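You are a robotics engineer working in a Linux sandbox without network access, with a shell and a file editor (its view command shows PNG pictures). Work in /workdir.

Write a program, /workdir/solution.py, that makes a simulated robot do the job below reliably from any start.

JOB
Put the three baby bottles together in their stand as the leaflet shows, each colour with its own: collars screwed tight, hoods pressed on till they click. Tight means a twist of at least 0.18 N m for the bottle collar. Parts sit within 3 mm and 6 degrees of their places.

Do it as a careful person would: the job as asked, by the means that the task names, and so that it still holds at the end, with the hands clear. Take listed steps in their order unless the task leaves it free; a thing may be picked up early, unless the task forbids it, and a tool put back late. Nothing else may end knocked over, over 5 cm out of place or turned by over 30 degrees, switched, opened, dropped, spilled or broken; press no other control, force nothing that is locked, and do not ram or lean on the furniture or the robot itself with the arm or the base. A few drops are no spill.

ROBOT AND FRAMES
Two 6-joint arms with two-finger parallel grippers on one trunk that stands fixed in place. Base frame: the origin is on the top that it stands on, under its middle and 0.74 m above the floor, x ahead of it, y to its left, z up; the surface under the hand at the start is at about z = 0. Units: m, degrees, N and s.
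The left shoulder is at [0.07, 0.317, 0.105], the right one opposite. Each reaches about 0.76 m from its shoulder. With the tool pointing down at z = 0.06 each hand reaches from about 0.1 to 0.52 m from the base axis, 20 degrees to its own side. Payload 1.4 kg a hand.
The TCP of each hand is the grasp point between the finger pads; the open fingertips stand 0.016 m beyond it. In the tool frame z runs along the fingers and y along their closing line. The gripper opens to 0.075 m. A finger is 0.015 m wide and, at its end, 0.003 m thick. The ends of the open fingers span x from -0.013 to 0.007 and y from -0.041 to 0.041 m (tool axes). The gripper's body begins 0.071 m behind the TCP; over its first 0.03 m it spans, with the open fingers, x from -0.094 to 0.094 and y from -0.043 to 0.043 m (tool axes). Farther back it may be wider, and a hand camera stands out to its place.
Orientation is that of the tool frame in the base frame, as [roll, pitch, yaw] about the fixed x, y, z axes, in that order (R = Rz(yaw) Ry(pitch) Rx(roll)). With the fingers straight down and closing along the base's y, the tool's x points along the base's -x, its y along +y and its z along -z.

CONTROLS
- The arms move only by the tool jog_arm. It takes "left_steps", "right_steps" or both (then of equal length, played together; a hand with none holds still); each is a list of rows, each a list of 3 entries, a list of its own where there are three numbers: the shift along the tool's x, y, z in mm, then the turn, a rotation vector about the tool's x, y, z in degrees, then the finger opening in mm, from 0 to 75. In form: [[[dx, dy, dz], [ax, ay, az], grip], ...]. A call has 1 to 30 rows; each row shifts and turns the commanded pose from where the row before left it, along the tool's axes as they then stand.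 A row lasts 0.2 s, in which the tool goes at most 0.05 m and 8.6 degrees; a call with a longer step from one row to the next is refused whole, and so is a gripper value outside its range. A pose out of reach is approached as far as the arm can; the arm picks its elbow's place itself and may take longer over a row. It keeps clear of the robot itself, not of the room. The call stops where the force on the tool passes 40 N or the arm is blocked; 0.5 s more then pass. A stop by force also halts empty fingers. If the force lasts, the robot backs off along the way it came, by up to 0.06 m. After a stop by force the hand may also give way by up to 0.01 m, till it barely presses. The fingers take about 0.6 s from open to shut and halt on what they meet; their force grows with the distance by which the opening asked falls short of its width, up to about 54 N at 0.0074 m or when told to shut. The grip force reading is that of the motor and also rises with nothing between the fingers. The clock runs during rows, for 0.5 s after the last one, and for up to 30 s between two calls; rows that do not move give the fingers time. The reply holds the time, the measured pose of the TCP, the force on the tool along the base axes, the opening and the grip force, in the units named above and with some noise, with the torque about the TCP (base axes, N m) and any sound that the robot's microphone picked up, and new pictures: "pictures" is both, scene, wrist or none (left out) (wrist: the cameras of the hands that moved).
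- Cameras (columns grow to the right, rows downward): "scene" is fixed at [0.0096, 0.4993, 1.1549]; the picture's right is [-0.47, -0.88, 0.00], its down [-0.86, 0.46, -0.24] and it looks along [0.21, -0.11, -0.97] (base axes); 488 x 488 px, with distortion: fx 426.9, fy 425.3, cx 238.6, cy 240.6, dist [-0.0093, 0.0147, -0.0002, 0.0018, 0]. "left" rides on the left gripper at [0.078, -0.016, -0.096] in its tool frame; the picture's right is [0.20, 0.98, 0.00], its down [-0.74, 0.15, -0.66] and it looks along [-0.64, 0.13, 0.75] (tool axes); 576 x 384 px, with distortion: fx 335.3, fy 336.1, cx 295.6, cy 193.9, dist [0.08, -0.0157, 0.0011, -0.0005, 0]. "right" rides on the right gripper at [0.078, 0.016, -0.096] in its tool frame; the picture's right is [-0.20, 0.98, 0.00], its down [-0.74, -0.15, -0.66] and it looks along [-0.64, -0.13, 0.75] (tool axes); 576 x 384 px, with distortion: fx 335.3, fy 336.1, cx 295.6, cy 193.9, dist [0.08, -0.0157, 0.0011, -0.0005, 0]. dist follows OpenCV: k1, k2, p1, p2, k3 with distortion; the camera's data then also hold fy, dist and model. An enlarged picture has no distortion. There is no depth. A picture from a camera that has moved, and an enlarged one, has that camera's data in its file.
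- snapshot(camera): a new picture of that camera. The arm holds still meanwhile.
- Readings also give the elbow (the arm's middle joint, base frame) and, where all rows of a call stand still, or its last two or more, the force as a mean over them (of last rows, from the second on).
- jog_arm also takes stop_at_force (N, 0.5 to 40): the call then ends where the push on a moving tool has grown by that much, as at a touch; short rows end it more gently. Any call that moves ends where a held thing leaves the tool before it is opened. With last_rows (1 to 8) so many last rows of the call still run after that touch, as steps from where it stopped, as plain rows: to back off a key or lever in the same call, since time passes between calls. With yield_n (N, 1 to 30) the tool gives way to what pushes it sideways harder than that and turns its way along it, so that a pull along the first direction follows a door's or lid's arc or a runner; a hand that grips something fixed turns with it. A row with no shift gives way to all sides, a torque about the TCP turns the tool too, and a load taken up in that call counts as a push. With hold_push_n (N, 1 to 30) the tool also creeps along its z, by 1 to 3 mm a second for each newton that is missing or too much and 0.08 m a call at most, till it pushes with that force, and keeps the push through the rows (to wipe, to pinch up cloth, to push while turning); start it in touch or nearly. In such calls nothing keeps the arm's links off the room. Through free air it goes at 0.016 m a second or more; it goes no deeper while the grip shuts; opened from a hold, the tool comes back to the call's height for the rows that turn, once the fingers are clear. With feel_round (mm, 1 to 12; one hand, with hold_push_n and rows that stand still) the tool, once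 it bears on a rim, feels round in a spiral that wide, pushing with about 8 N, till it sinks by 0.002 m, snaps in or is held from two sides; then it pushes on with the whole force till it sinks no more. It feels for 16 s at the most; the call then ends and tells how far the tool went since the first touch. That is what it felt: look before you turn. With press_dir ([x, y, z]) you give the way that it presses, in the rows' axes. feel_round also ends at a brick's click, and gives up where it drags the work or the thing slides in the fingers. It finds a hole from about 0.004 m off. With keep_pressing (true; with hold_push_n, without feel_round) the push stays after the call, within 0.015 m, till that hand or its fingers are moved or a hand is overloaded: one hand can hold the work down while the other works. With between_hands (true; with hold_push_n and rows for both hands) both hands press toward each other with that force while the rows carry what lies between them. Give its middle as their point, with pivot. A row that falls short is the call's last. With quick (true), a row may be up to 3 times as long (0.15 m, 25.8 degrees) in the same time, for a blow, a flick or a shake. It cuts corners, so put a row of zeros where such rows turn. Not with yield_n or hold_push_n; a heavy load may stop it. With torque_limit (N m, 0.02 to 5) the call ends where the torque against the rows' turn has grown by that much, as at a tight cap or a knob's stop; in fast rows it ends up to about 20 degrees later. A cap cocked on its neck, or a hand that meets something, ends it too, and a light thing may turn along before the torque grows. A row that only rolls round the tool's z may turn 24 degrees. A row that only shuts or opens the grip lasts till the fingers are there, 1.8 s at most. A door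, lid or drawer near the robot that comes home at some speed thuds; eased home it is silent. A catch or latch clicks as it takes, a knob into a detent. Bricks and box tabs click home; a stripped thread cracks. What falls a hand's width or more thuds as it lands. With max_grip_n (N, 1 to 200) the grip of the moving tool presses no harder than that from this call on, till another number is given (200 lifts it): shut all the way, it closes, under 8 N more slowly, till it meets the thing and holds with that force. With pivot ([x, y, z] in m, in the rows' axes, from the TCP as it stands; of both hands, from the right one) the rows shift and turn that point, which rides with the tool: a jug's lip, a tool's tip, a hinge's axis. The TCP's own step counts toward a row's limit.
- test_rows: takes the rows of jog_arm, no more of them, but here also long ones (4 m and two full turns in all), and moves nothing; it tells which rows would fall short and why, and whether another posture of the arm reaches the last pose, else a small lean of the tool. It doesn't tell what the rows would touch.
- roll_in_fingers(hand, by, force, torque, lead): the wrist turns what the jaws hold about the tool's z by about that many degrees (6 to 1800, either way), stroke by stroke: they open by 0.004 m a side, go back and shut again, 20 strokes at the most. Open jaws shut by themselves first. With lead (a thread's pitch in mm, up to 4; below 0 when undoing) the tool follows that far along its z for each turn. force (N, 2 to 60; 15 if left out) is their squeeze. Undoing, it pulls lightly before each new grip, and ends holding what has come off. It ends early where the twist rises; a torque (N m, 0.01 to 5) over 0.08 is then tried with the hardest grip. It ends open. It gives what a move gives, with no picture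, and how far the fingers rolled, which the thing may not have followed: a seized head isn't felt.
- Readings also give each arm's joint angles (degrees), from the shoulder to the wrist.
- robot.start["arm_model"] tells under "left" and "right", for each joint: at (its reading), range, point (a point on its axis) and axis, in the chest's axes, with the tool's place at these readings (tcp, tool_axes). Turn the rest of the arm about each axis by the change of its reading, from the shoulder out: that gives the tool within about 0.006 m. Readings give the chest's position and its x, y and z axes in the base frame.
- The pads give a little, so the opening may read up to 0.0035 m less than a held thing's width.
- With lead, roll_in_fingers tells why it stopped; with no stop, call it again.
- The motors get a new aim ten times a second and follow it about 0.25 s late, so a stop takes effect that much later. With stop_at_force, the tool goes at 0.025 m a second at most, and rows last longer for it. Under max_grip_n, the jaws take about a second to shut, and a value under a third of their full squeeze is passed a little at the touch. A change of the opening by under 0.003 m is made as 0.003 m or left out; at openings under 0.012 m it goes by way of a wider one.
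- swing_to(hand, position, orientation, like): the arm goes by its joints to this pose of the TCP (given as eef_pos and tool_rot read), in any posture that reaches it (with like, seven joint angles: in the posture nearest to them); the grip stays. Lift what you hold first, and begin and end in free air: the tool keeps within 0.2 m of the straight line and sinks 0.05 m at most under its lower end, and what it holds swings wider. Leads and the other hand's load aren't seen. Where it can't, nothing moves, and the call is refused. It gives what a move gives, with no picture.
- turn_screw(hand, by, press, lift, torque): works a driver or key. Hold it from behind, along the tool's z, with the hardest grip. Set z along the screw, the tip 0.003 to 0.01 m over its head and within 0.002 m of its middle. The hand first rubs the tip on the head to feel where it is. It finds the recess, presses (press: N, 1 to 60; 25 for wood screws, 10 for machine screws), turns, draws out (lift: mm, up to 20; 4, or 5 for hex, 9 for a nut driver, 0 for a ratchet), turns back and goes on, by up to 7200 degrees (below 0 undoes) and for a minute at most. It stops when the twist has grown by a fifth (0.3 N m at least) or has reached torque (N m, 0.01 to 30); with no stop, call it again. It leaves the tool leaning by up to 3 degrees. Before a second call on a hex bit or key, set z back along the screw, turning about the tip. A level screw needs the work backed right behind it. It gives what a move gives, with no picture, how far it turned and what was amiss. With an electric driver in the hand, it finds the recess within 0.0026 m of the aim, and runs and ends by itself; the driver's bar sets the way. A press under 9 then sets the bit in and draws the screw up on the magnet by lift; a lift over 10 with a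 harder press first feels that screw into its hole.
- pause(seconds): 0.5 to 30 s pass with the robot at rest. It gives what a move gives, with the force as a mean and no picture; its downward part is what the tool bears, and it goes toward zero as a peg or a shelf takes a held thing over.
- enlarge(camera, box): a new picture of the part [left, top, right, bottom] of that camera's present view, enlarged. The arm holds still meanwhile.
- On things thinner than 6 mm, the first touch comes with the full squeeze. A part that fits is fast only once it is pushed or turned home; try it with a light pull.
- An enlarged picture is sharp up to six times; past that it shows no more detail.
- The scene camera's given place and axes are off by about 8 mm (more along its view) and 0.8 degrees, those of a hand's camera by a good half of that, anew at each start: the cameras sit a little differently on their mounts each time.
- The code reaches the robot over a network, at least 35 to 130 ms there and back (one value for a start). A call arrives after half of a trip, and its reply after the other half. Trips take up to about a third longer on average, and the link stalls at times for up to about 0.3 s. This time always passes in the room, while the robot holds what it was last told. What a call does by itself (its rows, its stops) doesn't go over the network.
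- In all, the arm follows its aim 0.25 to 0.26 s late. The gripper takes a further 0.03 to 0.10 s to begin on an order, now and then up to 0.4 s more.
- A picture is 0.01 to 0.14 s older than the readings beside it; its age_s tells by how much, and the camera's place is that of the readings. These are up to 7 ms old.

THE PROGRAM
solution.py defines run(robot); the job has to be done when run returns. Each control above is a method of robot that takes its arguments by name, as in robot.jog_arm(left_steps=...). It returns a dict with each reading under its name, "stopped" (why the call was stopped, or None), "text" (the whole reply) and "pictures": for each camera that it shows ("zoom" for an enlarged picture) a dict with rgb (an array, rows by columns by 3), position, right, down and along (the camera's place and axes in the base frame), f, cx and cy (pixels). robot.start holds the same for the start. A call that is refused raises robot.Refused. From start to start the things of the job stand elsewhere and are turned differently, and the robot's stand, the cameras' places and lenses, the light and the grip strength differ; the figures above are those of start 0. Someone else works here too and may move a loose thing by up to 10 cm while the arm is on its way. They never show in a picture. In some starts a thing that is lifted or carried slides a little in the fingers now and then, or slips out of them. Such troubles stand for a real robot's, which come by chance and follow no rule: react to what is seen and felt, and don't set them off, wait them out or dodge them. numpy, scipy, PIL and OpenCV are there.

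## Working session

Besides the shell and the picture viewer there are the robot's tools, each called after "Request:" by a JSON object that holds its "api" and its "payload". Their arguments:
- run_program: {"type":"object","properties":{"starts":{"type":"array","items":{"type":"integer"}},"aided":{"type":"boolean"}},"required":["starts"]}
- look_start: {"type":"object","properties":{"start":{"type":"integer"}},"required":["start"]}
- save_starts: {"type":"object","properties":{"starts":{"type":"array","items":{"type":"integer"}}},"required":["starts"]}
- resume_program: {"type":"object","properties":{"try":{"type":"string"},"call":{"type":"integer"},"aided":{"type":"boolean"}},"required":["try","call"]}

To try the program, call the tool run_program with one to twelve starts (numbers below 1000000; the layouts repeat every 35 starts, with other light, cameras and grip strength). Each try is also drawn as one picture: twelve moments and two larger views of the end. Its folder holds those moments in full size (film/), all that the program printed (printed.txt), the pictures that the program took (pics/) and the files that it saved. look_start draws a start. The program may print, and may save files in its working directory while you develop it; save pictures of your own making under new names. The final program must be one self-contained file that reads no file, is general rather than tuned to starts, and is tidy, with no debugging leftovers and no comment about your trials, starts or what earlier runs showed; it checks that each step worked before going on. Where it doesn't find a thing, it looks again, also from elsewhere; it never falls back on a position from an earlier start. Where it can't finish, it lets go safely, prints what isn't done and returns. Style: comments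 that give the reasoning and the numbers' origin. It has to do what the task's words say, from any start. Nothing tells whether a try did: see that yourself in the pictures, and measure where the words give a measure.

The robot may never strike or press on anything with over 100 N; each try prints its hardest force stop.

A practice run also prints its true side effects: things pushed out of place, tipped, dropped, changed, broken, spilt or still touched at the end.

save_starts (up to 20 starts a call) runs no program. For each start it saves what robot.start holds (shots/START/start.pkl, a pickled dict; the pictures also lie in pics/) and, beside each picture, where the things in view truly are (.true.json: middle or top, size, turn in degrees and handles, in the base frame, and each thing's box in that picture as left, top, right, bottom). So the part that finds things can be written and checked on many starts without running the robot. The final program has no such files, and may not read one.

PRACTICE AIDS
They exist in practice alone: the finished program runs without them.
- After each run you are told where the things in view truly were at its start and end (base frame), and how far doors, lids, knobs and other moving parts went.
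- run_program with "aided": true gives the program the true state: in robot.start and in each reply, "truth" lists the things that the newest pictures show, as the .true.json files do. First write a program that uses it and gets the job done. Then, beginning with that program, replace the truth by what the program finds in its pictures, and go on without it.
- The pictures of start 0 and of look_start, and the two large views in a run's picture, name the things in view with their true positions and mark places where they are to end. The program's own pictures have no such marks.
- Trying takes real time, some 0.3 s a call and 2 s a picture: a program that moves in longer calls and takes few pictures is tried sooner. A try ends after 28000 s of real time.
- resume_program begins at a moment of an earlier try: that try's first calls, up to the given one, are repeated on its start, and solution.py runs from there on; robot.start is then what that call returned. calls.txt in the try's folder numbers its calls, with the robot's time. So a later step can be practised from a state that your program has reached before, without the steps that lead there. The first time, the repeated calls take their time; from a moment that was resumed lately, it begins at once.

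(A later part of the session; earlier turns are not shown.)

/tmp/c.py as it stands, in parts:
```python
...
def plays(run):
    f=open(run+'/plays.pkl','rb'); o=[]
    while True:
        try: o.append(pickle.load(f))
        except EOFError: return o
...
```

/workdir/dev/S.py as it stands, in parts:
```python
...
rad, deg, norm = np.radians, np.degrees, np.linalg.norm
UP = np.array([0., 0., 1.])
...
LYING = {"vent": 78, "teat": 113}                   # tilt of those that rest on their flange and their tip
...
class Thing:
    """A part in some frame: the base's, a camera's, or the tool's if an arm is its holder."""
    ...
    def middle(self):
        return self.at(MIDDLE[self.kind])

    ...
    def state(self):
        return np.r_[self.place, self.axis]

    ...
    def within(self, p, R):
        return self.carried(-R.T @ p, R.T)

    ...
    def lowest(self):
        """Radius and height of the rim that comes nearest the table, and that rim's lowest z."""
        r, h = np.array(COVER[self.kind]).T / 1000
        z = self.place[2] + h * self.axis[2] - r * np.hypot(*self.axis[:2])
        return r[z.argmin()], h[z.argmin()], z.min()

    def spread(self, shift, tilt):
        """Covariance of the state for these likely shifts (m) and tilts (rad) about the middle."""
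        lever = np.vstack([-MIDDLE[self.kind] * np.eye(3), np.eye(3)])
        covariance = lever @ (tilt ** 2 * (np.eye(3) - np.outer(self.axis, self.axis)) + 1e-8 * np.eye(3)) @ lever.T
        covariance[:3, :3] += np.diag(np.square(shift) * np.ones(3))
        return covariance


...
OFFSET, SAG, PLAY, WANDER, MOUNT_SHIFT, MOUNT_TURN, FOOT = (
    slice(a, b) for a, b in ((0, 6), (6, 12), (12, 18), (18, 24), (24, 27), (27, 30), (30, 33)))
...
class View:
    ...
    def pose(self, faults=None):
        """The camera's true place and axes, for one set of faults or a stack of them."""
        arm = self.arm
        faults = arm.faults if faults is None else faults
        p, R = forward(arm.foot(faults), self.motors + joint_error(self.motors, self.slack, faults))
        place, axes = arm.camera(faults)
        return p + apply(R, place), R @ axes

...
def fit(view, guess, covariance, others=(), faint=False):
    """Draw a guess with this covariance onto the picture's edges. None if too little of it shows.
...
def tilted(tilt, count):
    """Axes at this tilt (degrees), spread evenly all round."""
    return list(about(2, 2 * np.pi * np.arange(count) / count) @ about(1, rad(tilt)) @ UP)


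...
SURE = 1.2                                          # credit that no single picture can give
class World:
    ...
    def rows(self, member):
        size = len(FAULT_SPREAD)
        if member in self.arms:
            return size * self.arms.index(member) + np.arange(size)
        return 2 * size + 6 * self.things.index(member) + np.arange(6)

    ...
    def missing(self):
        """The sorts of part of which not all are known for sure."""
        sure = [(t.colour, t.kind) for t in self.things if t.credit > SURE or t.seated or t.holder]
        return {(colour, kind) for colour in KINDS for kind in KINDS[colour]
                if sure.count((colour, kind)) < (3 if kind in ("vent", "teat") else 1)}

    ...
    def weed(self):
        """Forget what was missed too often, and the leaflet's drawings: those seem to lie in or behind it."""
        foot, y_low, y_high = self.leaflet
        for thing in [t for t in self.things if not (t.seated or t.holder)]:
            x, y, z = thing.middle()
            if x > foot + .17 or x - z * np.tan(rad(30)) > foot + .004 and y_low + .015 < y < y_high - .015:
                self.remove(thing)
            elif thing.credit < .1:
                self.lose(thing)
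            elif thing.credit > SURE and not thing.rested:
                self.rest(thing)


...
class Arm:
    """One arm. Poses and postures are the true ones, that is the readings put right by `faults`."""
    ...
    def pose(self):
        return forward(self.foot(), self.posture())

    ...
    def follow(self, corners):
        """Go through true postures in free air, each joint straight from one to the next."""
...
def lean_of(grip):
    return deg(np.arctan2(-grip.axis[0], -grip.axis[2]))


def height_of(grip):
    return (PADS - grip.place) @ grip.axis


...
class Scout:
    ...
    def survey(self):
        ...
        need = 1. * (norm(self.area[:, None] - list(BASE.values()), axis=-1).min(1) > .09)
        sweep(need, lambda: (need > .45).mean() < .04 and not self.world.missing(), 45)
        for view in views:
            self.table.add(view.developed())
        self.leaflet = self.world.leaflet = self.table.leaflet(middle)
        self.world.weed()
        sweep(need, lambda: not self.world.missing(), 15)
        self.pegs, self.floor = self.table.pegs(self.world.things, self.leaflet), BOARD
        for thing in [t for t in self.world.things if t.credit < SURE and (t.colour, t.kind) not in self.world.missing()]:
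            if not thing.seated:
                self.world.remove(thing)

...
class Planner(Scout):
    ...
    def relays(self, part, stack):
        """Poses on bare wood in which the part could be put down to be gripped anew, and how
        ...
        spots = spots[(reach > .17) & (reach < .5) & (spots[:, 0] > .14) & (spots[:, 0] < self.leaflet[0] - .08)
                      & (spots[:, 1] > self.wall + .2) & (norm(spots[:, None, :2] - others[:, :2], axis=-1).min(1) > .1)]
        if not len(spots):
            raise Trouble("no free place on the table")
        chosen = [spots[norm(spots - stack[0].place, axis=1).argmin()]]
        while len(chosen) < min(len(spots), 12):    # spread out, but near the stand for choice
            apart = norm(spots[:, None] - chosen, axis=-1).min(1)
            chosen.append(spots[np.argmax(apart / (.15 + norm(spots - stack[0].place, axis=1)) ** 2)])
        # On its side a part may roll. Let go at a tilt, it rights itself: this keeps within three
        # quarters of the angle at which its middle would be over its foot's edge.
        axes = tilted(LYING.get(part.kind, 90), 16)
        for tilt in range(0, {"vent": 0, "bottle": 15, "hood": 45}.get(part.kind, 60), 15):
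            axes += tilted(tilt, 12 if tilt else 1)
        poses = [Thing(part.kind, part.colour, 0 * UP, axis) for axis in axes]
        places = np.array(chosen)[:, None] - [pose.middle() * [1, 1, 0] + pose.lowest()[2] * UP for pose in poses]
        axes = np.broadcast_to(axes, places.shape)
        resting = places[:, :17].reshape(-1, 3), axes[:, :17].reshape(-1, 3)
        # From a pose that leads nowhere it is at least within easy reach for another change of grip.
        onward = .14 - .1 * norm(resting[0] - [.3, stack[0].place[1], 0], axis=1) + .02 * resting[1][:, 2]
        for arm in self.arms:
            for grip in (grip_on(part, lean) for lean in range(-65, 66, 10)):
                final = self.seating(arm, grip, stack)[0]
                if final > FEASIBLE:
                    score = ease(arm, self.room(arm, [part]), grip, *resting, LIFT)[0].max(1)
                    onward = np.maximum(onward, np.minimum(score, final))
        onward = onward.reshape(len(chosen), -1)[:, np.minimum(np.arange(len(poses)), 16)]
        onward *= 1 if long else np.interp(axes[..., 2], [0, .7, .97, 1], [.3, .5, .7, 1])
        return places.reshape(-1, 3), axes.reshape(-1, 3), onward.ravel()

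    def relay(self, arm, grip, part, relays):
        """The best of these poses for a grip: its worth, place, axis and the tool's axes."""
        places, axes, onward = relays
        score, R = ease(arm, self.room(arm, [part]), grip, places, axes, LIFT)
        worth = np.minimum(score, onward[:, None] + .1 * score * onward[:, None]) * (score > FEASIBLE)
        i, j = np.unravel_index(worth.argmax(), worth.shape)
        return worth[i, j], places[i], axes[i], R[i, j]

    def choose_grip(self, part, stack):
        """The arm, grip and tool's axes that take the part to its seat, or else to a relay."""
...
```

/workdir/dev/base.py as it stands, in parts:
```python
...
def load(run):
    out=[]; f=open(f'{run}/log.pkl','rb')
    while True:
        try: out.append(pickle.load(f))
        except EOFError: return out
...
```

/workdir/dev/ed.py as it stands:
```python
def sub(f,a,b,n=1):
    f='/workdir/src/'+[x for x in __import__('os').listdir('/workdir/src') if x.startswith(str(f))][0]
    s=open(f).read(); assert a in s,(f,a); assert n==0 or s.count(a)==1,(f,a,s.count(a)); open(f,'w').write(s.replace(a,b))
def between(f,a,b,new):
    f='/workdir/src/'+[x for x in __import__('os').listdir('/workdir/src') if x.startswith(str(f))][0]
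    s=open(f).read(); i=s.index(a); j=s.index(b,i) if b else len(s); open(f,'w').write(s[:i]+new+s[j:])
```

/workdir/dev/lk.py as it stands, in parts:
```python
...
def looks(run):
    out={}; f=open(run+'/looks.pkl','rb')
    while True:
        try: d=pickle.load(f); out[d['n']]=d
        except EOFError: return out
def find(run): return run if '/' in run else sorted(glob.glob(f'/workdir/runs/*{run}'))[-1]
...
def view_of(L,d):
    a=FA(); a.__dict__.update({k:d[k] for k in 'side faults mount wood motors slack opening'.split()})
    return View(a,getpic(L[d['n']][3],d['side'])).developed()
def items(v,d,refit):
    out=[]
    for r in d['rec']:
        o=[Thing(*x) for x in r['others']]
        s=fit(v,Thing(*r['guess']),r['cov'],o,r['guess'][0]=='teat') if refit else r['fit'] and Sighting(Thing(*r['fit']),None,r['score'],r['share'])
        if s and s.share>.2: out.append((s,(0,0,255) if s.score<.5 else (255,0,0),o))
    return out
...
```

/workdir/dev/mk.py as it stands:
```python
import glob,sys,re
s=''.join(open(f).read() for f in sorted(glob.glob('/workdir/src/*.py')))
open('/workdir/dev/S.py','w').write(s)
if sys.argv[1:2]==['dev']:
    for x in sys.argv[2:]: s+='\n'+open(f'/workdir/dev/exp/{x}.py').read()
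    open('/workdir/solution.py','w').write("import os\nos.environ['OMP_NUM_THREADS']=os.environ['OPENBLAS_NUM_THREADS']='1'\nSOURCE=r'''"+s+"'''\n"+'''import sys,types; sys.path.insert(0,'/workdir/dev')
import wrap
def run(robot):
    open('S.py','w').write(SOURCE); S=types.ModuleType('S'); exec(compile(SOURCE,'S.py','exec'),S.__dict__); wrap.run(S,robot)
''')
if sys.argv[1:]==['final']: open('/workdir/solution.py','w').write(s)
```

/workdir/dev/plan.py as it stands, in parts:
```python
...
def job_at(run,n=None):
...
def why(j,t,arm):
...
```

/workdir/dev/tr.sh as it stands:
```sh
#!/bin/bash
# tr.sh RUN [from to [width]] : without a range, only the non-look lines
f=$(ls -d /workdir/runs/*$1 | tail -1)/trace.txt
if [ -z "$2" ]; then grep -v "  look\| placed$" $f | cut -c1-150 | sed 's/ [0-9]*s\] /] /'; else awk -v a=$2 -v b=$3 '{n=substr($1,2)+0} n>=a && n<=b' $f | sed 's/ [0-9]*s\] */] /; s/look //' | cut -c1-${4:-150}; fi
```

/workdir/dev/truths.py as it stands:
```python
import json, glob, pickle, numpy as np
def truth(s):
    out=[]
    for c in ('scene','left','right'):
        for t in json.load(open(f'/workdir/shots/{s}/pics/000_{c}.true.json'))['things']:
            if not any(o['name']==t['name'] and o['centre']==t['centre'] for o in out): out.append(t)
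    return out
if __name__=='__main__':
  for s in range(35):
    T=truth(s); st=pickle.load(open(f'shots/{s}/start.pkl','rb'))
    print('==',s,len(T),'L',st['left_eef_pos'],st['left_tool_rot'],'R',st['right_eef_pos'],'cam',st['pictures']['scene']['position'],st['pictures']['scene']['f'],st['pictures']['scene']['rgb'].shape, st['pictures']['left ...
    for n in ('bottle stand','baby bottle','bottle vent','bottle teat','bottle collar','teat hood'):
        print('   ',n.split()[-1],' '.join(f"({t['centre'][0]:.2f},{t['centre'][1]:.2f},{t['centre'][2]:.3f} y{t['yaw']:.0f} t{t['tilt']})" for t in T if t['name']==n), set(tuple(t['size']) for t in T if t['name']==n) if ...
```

```bash
cd /workdir && cat > /tmp/j.py <<'E'
import sys; sys.path.insert(0,'/workdir/dev')
from lk import *
np.set_printoptions(precision=2,suppress=True,linewidth=220)
run=find('029_start28'); K=looks(run); L=load(run)
things=[Thing(*x[0]) for x in K[127]['things']]
for n in (129,132):
    d=K[n]; v=view_of(L,d); f0=d['faults'].copy(); print(n,'slack',d['slack'],'play',deg(f0[PLAY]),'wander',deg(f0[WANDER]))
    for j in range(5):
        res=[]
        for a in np.arange(-12,12.1,1.):
            f=f0.copy(); f[j]+=rad(a); p,R=v.pose(f); tot=0
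            for t in things:
                s=t.within(p,R); m=s.middle()
                if m[2]>.05 and norm(m)<.45 and (abs(m[:2]/m[2])<[.8,.5]).all():
                    x=fit(v,s,s.spread(.001,.01)); tot+=x.score*x.share if x and norm(x.thing.middle()-m)<.008 else 0
            res.append((round(tot,2),a))
        print('  joint',j,[(float(a),float(b)) for a,b in sorted(res)[-3:]])
E
python3 /tmp/j.py
```

```text
129 slack [-1. -1.  1. -1. -1. -1.] play [0.06 0.04 0.02 0.02 0.02 0.05] wander [-0.  0.  0. -0.  0. -0.]
  joint 0 [(0.06, 1.0), (0.1, -1.0), (0.23, 0.0)]
  joint 1 [(0.19, 4.0), (0.23, 0.0), (0.91, 1.0)]
  joint 2 [(0.46, 3.0), (0.91, 2.0), (0.92, 1.0)]
  joint 3 [(0.49, 4.0), (0.92, 1.0), (0.92, 2.0)]
  joint 4 [(0.17, 1.0), (0.23, -1.0), (0.23, 0.0)]
132 slack [-1.  1. -1.  1. -1.  1.] play [0.06 0.04 0.02 0.02 0.02 0.05] wander [-0.  0.  0. -0.  0. -0.]
  joint 0 [(0.28, 3.0), (0.3, 1.0), (0.33, 2.0)]
  joint 1 [(1.81, -7.0), (2.09, -8.0), (2.2, -10.0)]
  joint 2 [(1.3, -3.0), (4.43, -5.0), (5.02, -4.0)]
  joint 3 [(0.98, -3.0), (2.15, -5.0), (2.37, -6.0)]
  joint 4 [(0.2, 0.0), (0.23, -1.0), (0.24, -2.0)]
```

```bash
cd /workdir && cat > /tmp/j2.py <<'E'
import sys; sys.path.insert(0,'/workdir/dev')
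from lk import *
np.set_printoptions(precision=2,suppress=True,linewidth=220)
run=find('029_start28'); K=looks(run); L=load(run)
things=[Thing(*x[0]) for x in K[127]['things']]
d=K[132]; v=view_of(L,d); f0=d['faults'].copy(); f=f0.copy(); f[2]-=rad(4.3); p,R=v.pose(f); S_=[]
for t in things:
    s=t.within(p,R); m=s.middle()
    if m[2]>.05 and norm(m)<.45 and (abs(m[:2]/m[2])<[.8,.5]).all():
        x=fit(v,s,s.spread(.003,.02))
        if x and x.score>.6: S_.append((t,x))
def res(x):
    f=f0.copy(); f[:6]+=x; p,R=v.pose(f)
    return np.concatenate([np.linalg.solve(np.linalg.cholesky(s.covariance+t.spread(.0005,.01)),t.within(p,R).state()-s.thing.state()) for t,s in S_])
b=least_squares(res,np.zeros(6)); print(len(S_),deg(b.x),deg(np.sqrt(np.diag(np.linalg.inv(b.jac.T@b.jac)))),b.cost)
f=open(run+'/plays.pkl','rb')
while True:
    r=pickle.load(f)
    if r['n'] in(128,130,131): print(r['n'],r['by'],'aim0',deg(r['aim0']),'m0',deg(r['m0']),'aim1',deg(r['aim1']),'m1',deg(r['m1'])); print(deg(r['aims'][-3:]))
    if r['n']>131: break
print([ (n,L[n][3]['time_s']) for n in range(126,135) if 'time_s' in L[n][3]]); print(L[131][3]['text'][420:900]); print({k:v for k,v in L[132][3]['pictures']['left'].items() if k!='rgb'}.keys())
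E
python3 /tmp/j2.py; sed -n 128,134p runs/029_start28/calls.txt | cut -c1-120
```

```text
6 [-0.05  0.06 -4.26  0.05  0.37 -0.09] [0.36 0.63 0.74 0.58 0.39 0.51] 1.1101156109274462
128 follow aim0 [ 45.75  -5.26 110.89  28.6  -17.06 -97.38] m0 [ 45.76  -5.5  110.87  29.1  -16.66 -96.94] aim1 [54.1  48.27 29.69 75.83 -2.73 -3.55] m1 [54.2 49.  29.5 76.1 -3.  -4.2]
[[ 53.79  43.84  36.31  72.15  -4.1  -11.07]
 [ 54.01  46.94  31.68  74.73  -3.14  -5.81]
 [ 54.1   48.27  29.69  75.83  -2.73  -3.55]]
130 recover aim0 [54.18 48.79 29.52 76.25 -2.68 -3.68] m0 [54.2 49.  29.5 76.1 -3.  -4.2] aim1 [54.2 49.  29.5 76.1 -3.  -4.2] m1 [54.3 49.1 29.1 75.6 -3.1 -4.1]
[[54.2 49.  29.5 76.1 -3.  -4.2]]
131 follow aim0 [54.2 49.  29.5 76.1 -3.  -4.2] m0 [54.3 49.1 29.1 75.6 -3.1 -4.1] aim1 [ 86.32  -1.23  95.67  70.49  27.84 -15.3 ] m1 [ 86.25  -1.42  95.5   70.31  27.5  -15.04]
[[ 81.28   5.76  86.08  71.08  22.95 -13.52]
 [ 84.81   0.87  92.79  70.67  26.37 -14.77]
 [ 86.32  -1.23  95.67  70.49  27.84 -15.3 ]]
[(126, 285.3), (128, 290.0), (130, 291.6), (131, 294.6), (133, 299.0)]
_ft_force: [-0.2, -0.6, -0.6]
right_mean force: [0.01, 0.23, 0.14]
right_ft_torque: [-0.04, -0.04, -0.01]
right_opening: 0.075
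right_gripper_force: 0.0
right_joint angles: [-74.8, -24.8, 0.0, 105.3, 79.8, 91.0, 0.2]
right_elbow: [0.0359, -0.2118, 0.3451]
left joints allow a turn about the tool's z of: [140.0, -100.0]
chest position: [-0.0, -0.0, 0.105]
chest axes: [[1.0, 0.0, 0.0], [0.0, 1.0, 0.0], [0.0, 0.0, 1.0]]
dict_keys(['position', 'right', 'down', 'along', 'f', 'cx', 'cy', 'fy', 'dist', 'model', 'age_s'])
128 290.0 s jog_arm
129 290.2 s snapshot
130 291.6 s jog_arm
131 294.6 s jog_arm
132 294.7 s snapshot
133 299.0 s jog_arm
134 299.1 s snapshot
```

```bash
cd /workdir && dev/tr.sh 029_start28 | grep -i "yellow\|trouble" | cut -c1-140 | head -30; python3 - <<'E'
import sys; sys.path.insert(0,'/workdir/dev')
from lk import *
np.set_printoptions(precision=3,suppress=True)
K=looks(find('029_start28'))
for n in (16,125,200):
    print(n,[(x[0][1],x[0][2],x[2],round(x[3],1)) for x in K[max(k for k in K if k<=n)]['things'] if x[0][0]=='ring'])
E
```

```text
[129] trouble: the green bottle is no longer where it was
[134] trouble: no grip on the pink bottle
[137] grip yellow bottle [0.15 0.64 0.08] axis [ 0.01 -0.01  1.  ] left lean 15 h 68 q [ 79.  11. 100.  54.   0.   3.] 2.0s
[146] set_down yellow bottle
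[205] grip yellow bottle [0.3  0.33 0.07] axis [ 0.01 -0.01  1.  ] left lean 0 h 68 q [  2.  -2. 117.  66.  -0.  27.] 2.0s
[214] set_down yellow bottle
[223] grip yellow bottle [0.3  0.33 0.07] axis [0.01 0.   1.  ] left lean 0 h 68 q [  8.  -1. 117.  65.  -0.   2.] 1.7s
[233] set_down yellow bottle
[243] grip yellow bottle [0.3  0.33 0.07] axis [ 0.01 -0.    1.  ] left lean 5 h 68 q [  7.  -6. 120.  61.  -0.   3.] 1.6s
[253] set_down yellow bottle
[263] grip yellow bottle [0.3  0.33 0.07] axis [ 0.01 -0.01  1.  ] left lean 5 h 68 q [  6.  -6. 120.  62.  -0.   9.] 1.5s
[272] set_down yellow bottle
[281] grip yellow bottle [0.3  0.33 0.07] axis [ 0.01 -0.    1.  ] left lean 5 h 68 q [  7.  -6. 120.  61.   0.   5.] 1.5s
[290] set_down yellow bottle
[299] grip yellow bottle [0.3  0.33 0.07] axis [ 0.01 -0.01  1.  ] left lean 0 h 68 q [ -0.  -4. 119.  65.  -1.  44.] 1.5s
[309] set_down yellow bottle
[319] grip yellow bottle [0.3  0.33 0.07] axis [ 0.01 -0.01  1.  ] left lean 5 h 68 q [  6.  -6. 120.  62.  -0.   7.] 1.6s
[328] set_down yellow bottle
[338] grip yellow bottle [0.3  0.33 0.07] axis [ 0.01 -0.    1.  ] left lean 5 h 68 q [  7.  -6. 120.  61.   0.   7.] 1.5s
[347] set_down yellow bottle
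[358] grip yellow bottle [0.3  0.33 0.07] axis [ 0.01 -0.    1.  ] left lean 5 h 68 q [  7.  -5. 120.  61.   0.   6.] 1.5s
[367] set_down yellow bottle
[484] trouble: the left arm was stopped in row 7 (left hand): the held thing left the tool; the commanded pose is now the measured one
[523] trouble: the left arm was out of reach
[558] trouble: the left arm was out of reach
[579] trouble: the left arm was stopped in row 14 (left hand): the held thing left the tool; the commanded pose is now the measured one
[843] not done: the yellow bottle, from fitting the bottle on
16 [('green', array([0.281, 0.202, 0.008]), False, 2.3), ('pink', array([0.369, 0.211, 0.006]), False, 2.3), ('yellow', array([0.19 , 0.188, 0.001]), False, np.float64(0.8))]
125 [('green', array([0.279, 0.202, 0.008]), True, 2.3), ('pink', array([0.367, 0.212, 0.007]), True, 2.3), ('yellow', array([0.192, 0.193, 0.008]), True, np.float64(1.6)), ('yellow', array([0.192, 0.193, 0.008]), False, 1.2)]
200 [('green', array([0.279, 0.202, 0.008]), True, 2.3), ('pink', array([0.367, 0.212, 0.007]), True, 2.3), ('yellow', array([0.192, 0.193, 0.008]), True, np.float64(1.6)), ('yellow', array([0.192, 0.193, 0.008]), False, 1.2)]
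```

```bash
cd /workdir && cat > /tmp/m.py <<'E'
import sys; sys.path.insert(0,'/workdir/dev')
from lk import *
tot=0
for run in sorted(glob.glob('/workdir/runs/02[6789]_*')):
    K=looks(run); tot+=len(K); out=[]
    for n,d in K.items():
        miss=sum(r['res']==0 for r in d['rec']); hit=sum(bool(r['res']) and not r['held'] for r in d['rec'])
        if miss>=2 and miss>hit and n>36: out.append((n,miss,hit))
    if out: print(run[-12:],out[:8])
print(tot)
E
python3 /tmp/m.py; cat > /tmp/w.py <<'E'
import sys; sys.path.insert(0,'/workdir/dev')
from plan import *
np.set_printoptions(precision=2,suppress=True,linewidth=200)
j=job_at('029_start121',268); t=[x for x in j.world.things if x.kind=='vent' and x.axis[2]<-.5][0]; print(t.place,t.axis,j.leaflet)
for a in j.arms: why(j,t,a)
E
python3 /tmp/w.py
```

```text
/027_start13 [(69, 2, 0)]
/027_start14 [(205, np.int64(3), 2), (207, np.int64(4), 2)]
/028_start19 [(316, np.int64(2), 1)]
/029_start28 [(132, 5, 0)]
9865
[0.46 0.03 0.08] [ 0.01  0.02 -1.  ] (np.float64(0.556), np.float64(-0.22799999999999923), np.float64(0.21600000000000077))
left 0.075 score lean leeway gaps dig level q [   0.4 -145.     8.4    6.5   35.    -3.3   -0.   -27.2   51.5   58.3   68.4   33.6   86.4]
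left 0.075 score lean leeway gaps dig level q [   0.4 -140.    23.4    6.5   35.    -3.2    0.   -25.7   45.3   71.    54.7   37.7   75.5]
left 0.075 score lean leeway gaps dig level q [   0.4 -145.    20.9    6.6   35.    -3.1    0.   -27.4   45.9   68.5   56.9   32.6   74.3]
left 0.036 score lean leeway gaps dig level q [   2.3 -135.    61.6   35.    35.    35.6    0.   -28.6   24.4  101.1   16.1   23.3   27.8]
left 0.036 score lean leeway gaps dig level q [   2.3 -135.    66.6   35.    35.    35.5    0.   -30.6   22.4  104.8   11.    15.5   18.2]
left 0.036 score lean leeway gaps dig level q [   2.3 -135.    67.8   35.    35.    35.5    0.   -32.8   21.2  107.     7.9    7.2    9.1]
right 0.075 score lean leeway gaps dig level q [   0.4 -145.    55.7    6.    29.6   -3.8    0.    42.7   36.1   88.2   22.8   14.4   23. ]
right 0.075 score lean leeway gaps dig level q [   0.4 -145.    58.1    6.1   24.6   -3.7    0.    41.3   34.9   90.5   19.5    8.2   13.3]
right 0.075 score lean leeway gaps dig level q [   0.4 -145.    59.2    6.1   22.1   -3.6    0.    39.9   34.4   91.6   18.     1.7    3.9]
right 0.036 score lean leeway gaps dig level q [   2.3 -140.    51.9   35.    35.    35.4    0.    44.9   32.4   86.5   27.1   23.4   32.4]
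right 0.036 score lean leeway gaps dig level q [   2.3 -140.    57.    35.    35.    35.5    0.    43.4   30.1   90.7   21.5   16.8   22.4]
right 0.036 score lean leeway gaps dig level q [   2.3 -135.    25.5   35.    35.    35.5    0.    49.4   44.3   66.    52.9   42.1   67.7]
```

```bash
cd /workdir && python3 - <<'E'
import sys; sys.path.insert(0,'dev')
from ed import *
sub('30','''        """Forget what was missed too often, and the leaflet's drawings: those seem to lie in or behind it."""''',
'''        """Forget what was missed too often, what has turned out to be in the very place of a surer
        thing, and the leaflet's drawings: those seem to lie in or behind it."""''')
sub('30','''            if x > foot + .17 or x - z''','''            double = any(t is not thing and not t.holder and t.colour == thing.colour and (t.seated or t.credit >= thing.credit)
                         and norm(t.middle() - thing.middle()) < .012 for t in self.things)
            if double or x > foot + .17 or x - z''')
sub('50','if t.credit < SURE and (t.colour, t.kind) not in self.world.missing()]','if t.credit <= SURE and (t.colour, t.kind) not in self.world.missing()]')
between('60','''        # On its side a part may roll.''','''        # From a pose that leads nowhere''','''        # On its side a part may roll. Let go at a tilt, it rights itself: this keeps within three
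        # quarters of the angle at which its middle would be over its foot's edge. A vent can't
        # stand, and let go with its tube a little raised it drops onto its side.
        axes = tilted(LYING.get(part.kind, 90), 16)
        if part.kind == "vent":
            axes, ends = axes + tilted(105, 16), np.arange(32) % 16
        else:
            for tilt in range(0, {"bottle": 15, "hood": 45}.get(part.kind, 60), 15):
                axes += tilted(tilt, 12 if tilt else 1)
            ends = np.minimum(np.arange(len(axes)), 16)                 # the pose in which each comes to rest
        poses = [Thing(part.kind, part.colour, 0 * UP, axis) for axis in axes]
        places = np.array(chosen)[:, None] - [pose.middle() * [1, 1, 0] + pose.lowest()[2] * UP for pose in poses]
        axes = np.broadcast_to(axes, places.shape)
        resting = [x[:, :ends.max() + 1].reshape(-1, 3) for x in (places, axes)]
''')
sub('60','''        onward = onward.reshape(len(chosen), -1)[:, np.minimum(np.arange(len(poses)), 16)]
        onward *= 1 if long else np.interp(axes[..., 2], [0, .7, .97, 1], [.3, .5, .7, 1])
''','''        onward = onward.reshape(len(chosen), -1)[:, ends]
        onward *= np.interp(axes[..., 2], *(([-.25, 0], [.4, 1]) if long else ([0, .7, .97, 1], [.3, .5, .7, 1])))
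''')
E
python3 dev/mk.py; cat >> /tmp/w.py <<'E'
st=j.stacks['pink']; a,g,R=j.choose_grip(t,st); print(a.side,lean_of(g),height_of(g)); print(j.relay(a,g,t,j.relays(t,st))[:3])
E
sed -i '/why(j,t,a)/d' /tmp/w.py; python3 /tmp/w.py; cat dev/base.py | head -40; ls dev/exp
```

```text
[0.46 0.03 0.08] [ 0.01  0.02 -1.  ] (np.float64(0.556), np.float64(-0.22799999999999923), np.float64(0.21600000000000077))
left -135.0 0.036
(np.float64(0.4368936175212145), array([0.26, 0.11, 0.04]), array([ 0.68,  0.68, -0.26]))
import numpy as np, pickle, time, cv2
from scipy.spatial.transform import Rotation as Rot
rad=np.radians; deg=np.degrees
L1,L2,BEND,D4,R0,Z0=.264,.25226,rad(13.76),.074,.02,.105
TCP=np.array([.044,0,.1663])
BASE={'left':np.array([.06,.3,0]),'right':np.array([.06,-.3,0])}
LO={'right':rad([-148,-88,2,-88,-88,-118]),'left':rad([-173,-88,2,-88,-88,-118])}
HI={'right':rad([173,118,175,88,88,118]),'left':rad([148,118,175,88,88,118])}
def canon(side,j):
    q=np.array([j[0],j[1],j[3],j[4],j[5]-90,j[6]],float)
    if side=='left': q*= [-1,1,1,1,-1,-1]
    return rad(q)
def rx(a): c,s=np.cos(a),np.sin(a); return np.array([[1,0,0],[0,c,-s],[0,s,c]])
def ry(a): c,s=np.cos(a),np.sin(a); return np.array([[c,0,s],[0,1,0],[-s,0,c]])
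def rz(a): c,s=np.cos(a),np.sin(a); return np.array([[c,-s,0],[s,c,0],[0,0,1]])
def fk(side,q):
    a=q[1];b=q[1]+q[2]-BEND;th=q[1]+q[2]+q[3]
    r=R0+L1*np.sin(a)+L2*np.sin(b)+D4*np.sin(th); z=Z0+L1*np.cos(a)+L2*np.cos(b)+D4*np.cos(th)
    R=rz(q[0])@ry(th)@rx(q[4])@rz(q[5])
    return BASE[side]+[r*np.cos(q[0]),r*np.sin(q[0]),z]+R@TCP,R
def ik(side,p,R):
    W=p-R@TCP-BASE[side]; f=np.arctan2(W[1],W[0]); M=rz(-f)@R
    q5=-np.arcsin(np.clip(M[1,2],-1,1)); th=np.arctan2(M[0,2],M[2,2])%(2*np.pi); q6=np.arctan2(M[1,0],M[1,1])
    r=np.hypot(W[0],W[1])-R0-D4*np.sin(th); z=W[2]-Z0-D4*np.cos(th)
    c=(r*r+z*z-L1*L1-L2*L2)/(2*L1*L2)
    if abs(c)>1: return None
    e=np.arccos(c); q2=np.arctan2(r,z)-np.arctan2(L2*np.sin(e),L1+L2*c)
    q=np.array([f,q2,e+BEND,th-q2-e-BEND,q5,q6])
    if (q<LO[side]).any() or (q>HI[side]).any(): return None
    return q
def tool(az,tilt,roll=0):
    "tool leaning outward along azimuth az by tilt from straight down (deg)"
    return rz(rad(az))@ry(np.pi-rad(tilt))@rz(rad(roll))
def rv(R): return Rot.from_matrix(R).as_rotvec()
def ex(v): return Rot.from_rotvec(v).as_matrix()
class Log:
    def __init__(s,robot): s.robot=robot; s.start=robot.start; s.Refused=robot.Refused; s.n=0; s.f=open('log.pkl','wb'); s.put('start',{},robot.start); s.last=dict(robot.start)
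    def put(s,name,k,r):
        d={a:b for a,b in r.items() if a!='pictures'}
        d['pictures']={c:{a:(b if a!='rgb' else cv2.imencode('.png',b)[1]) for a,b in p.items()} for c,p in (r.get('pictures') or {}).items()}
noise.py
squash.py
```

```bash
cd /workdir && cat > dev/exp/drop.py <<'E'

_run=run
class Dropper:
    def __init__(s,robot): s.r=robot; s.start=robot.start; s.Refused=robot.Refused; s.on=False; s.rng=np.random.default_rng(); s.count=0
    def snapshot(s,**k): return s.r.snapshot(**k)
    def jog_arm(s,**k):
        key=[x for x in k if x.endswith('_steps')][0]; rows=k[key]
        if not(s.on and len(rows)>5 and s.count<4 and s.rng.random()<.2): return s.r.jog_arm(**k)
        s.count+=1; i=s.rng.integers(0,len(rows)-3); w=min(75,1000*s.on.opening+14); print('DROP',s.on.load,'row',i,'of',len(rows))
        s.r.jog_arm(**{key:rows[:i]+[[a,b,w] for a,b,_ in rows[i:i+2]]})
        d=dict(s.r.jog_arm(**{key:[[[0,0,0],[0,0,0],rows[0][2]]]*3})); d['stopped']='dropped on purpose'; return d
def run(robot):
    D=Dropper(robot); follow=Arm.follow
    def follow_(self,corners):
        D.on=self.load and self
        try: follow(self,corners)
        finally: D.on=False
    Arm.follow=follow_; _run(D)
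E
python3 dev/mk.py dev drop
```

```text
(no output)
```

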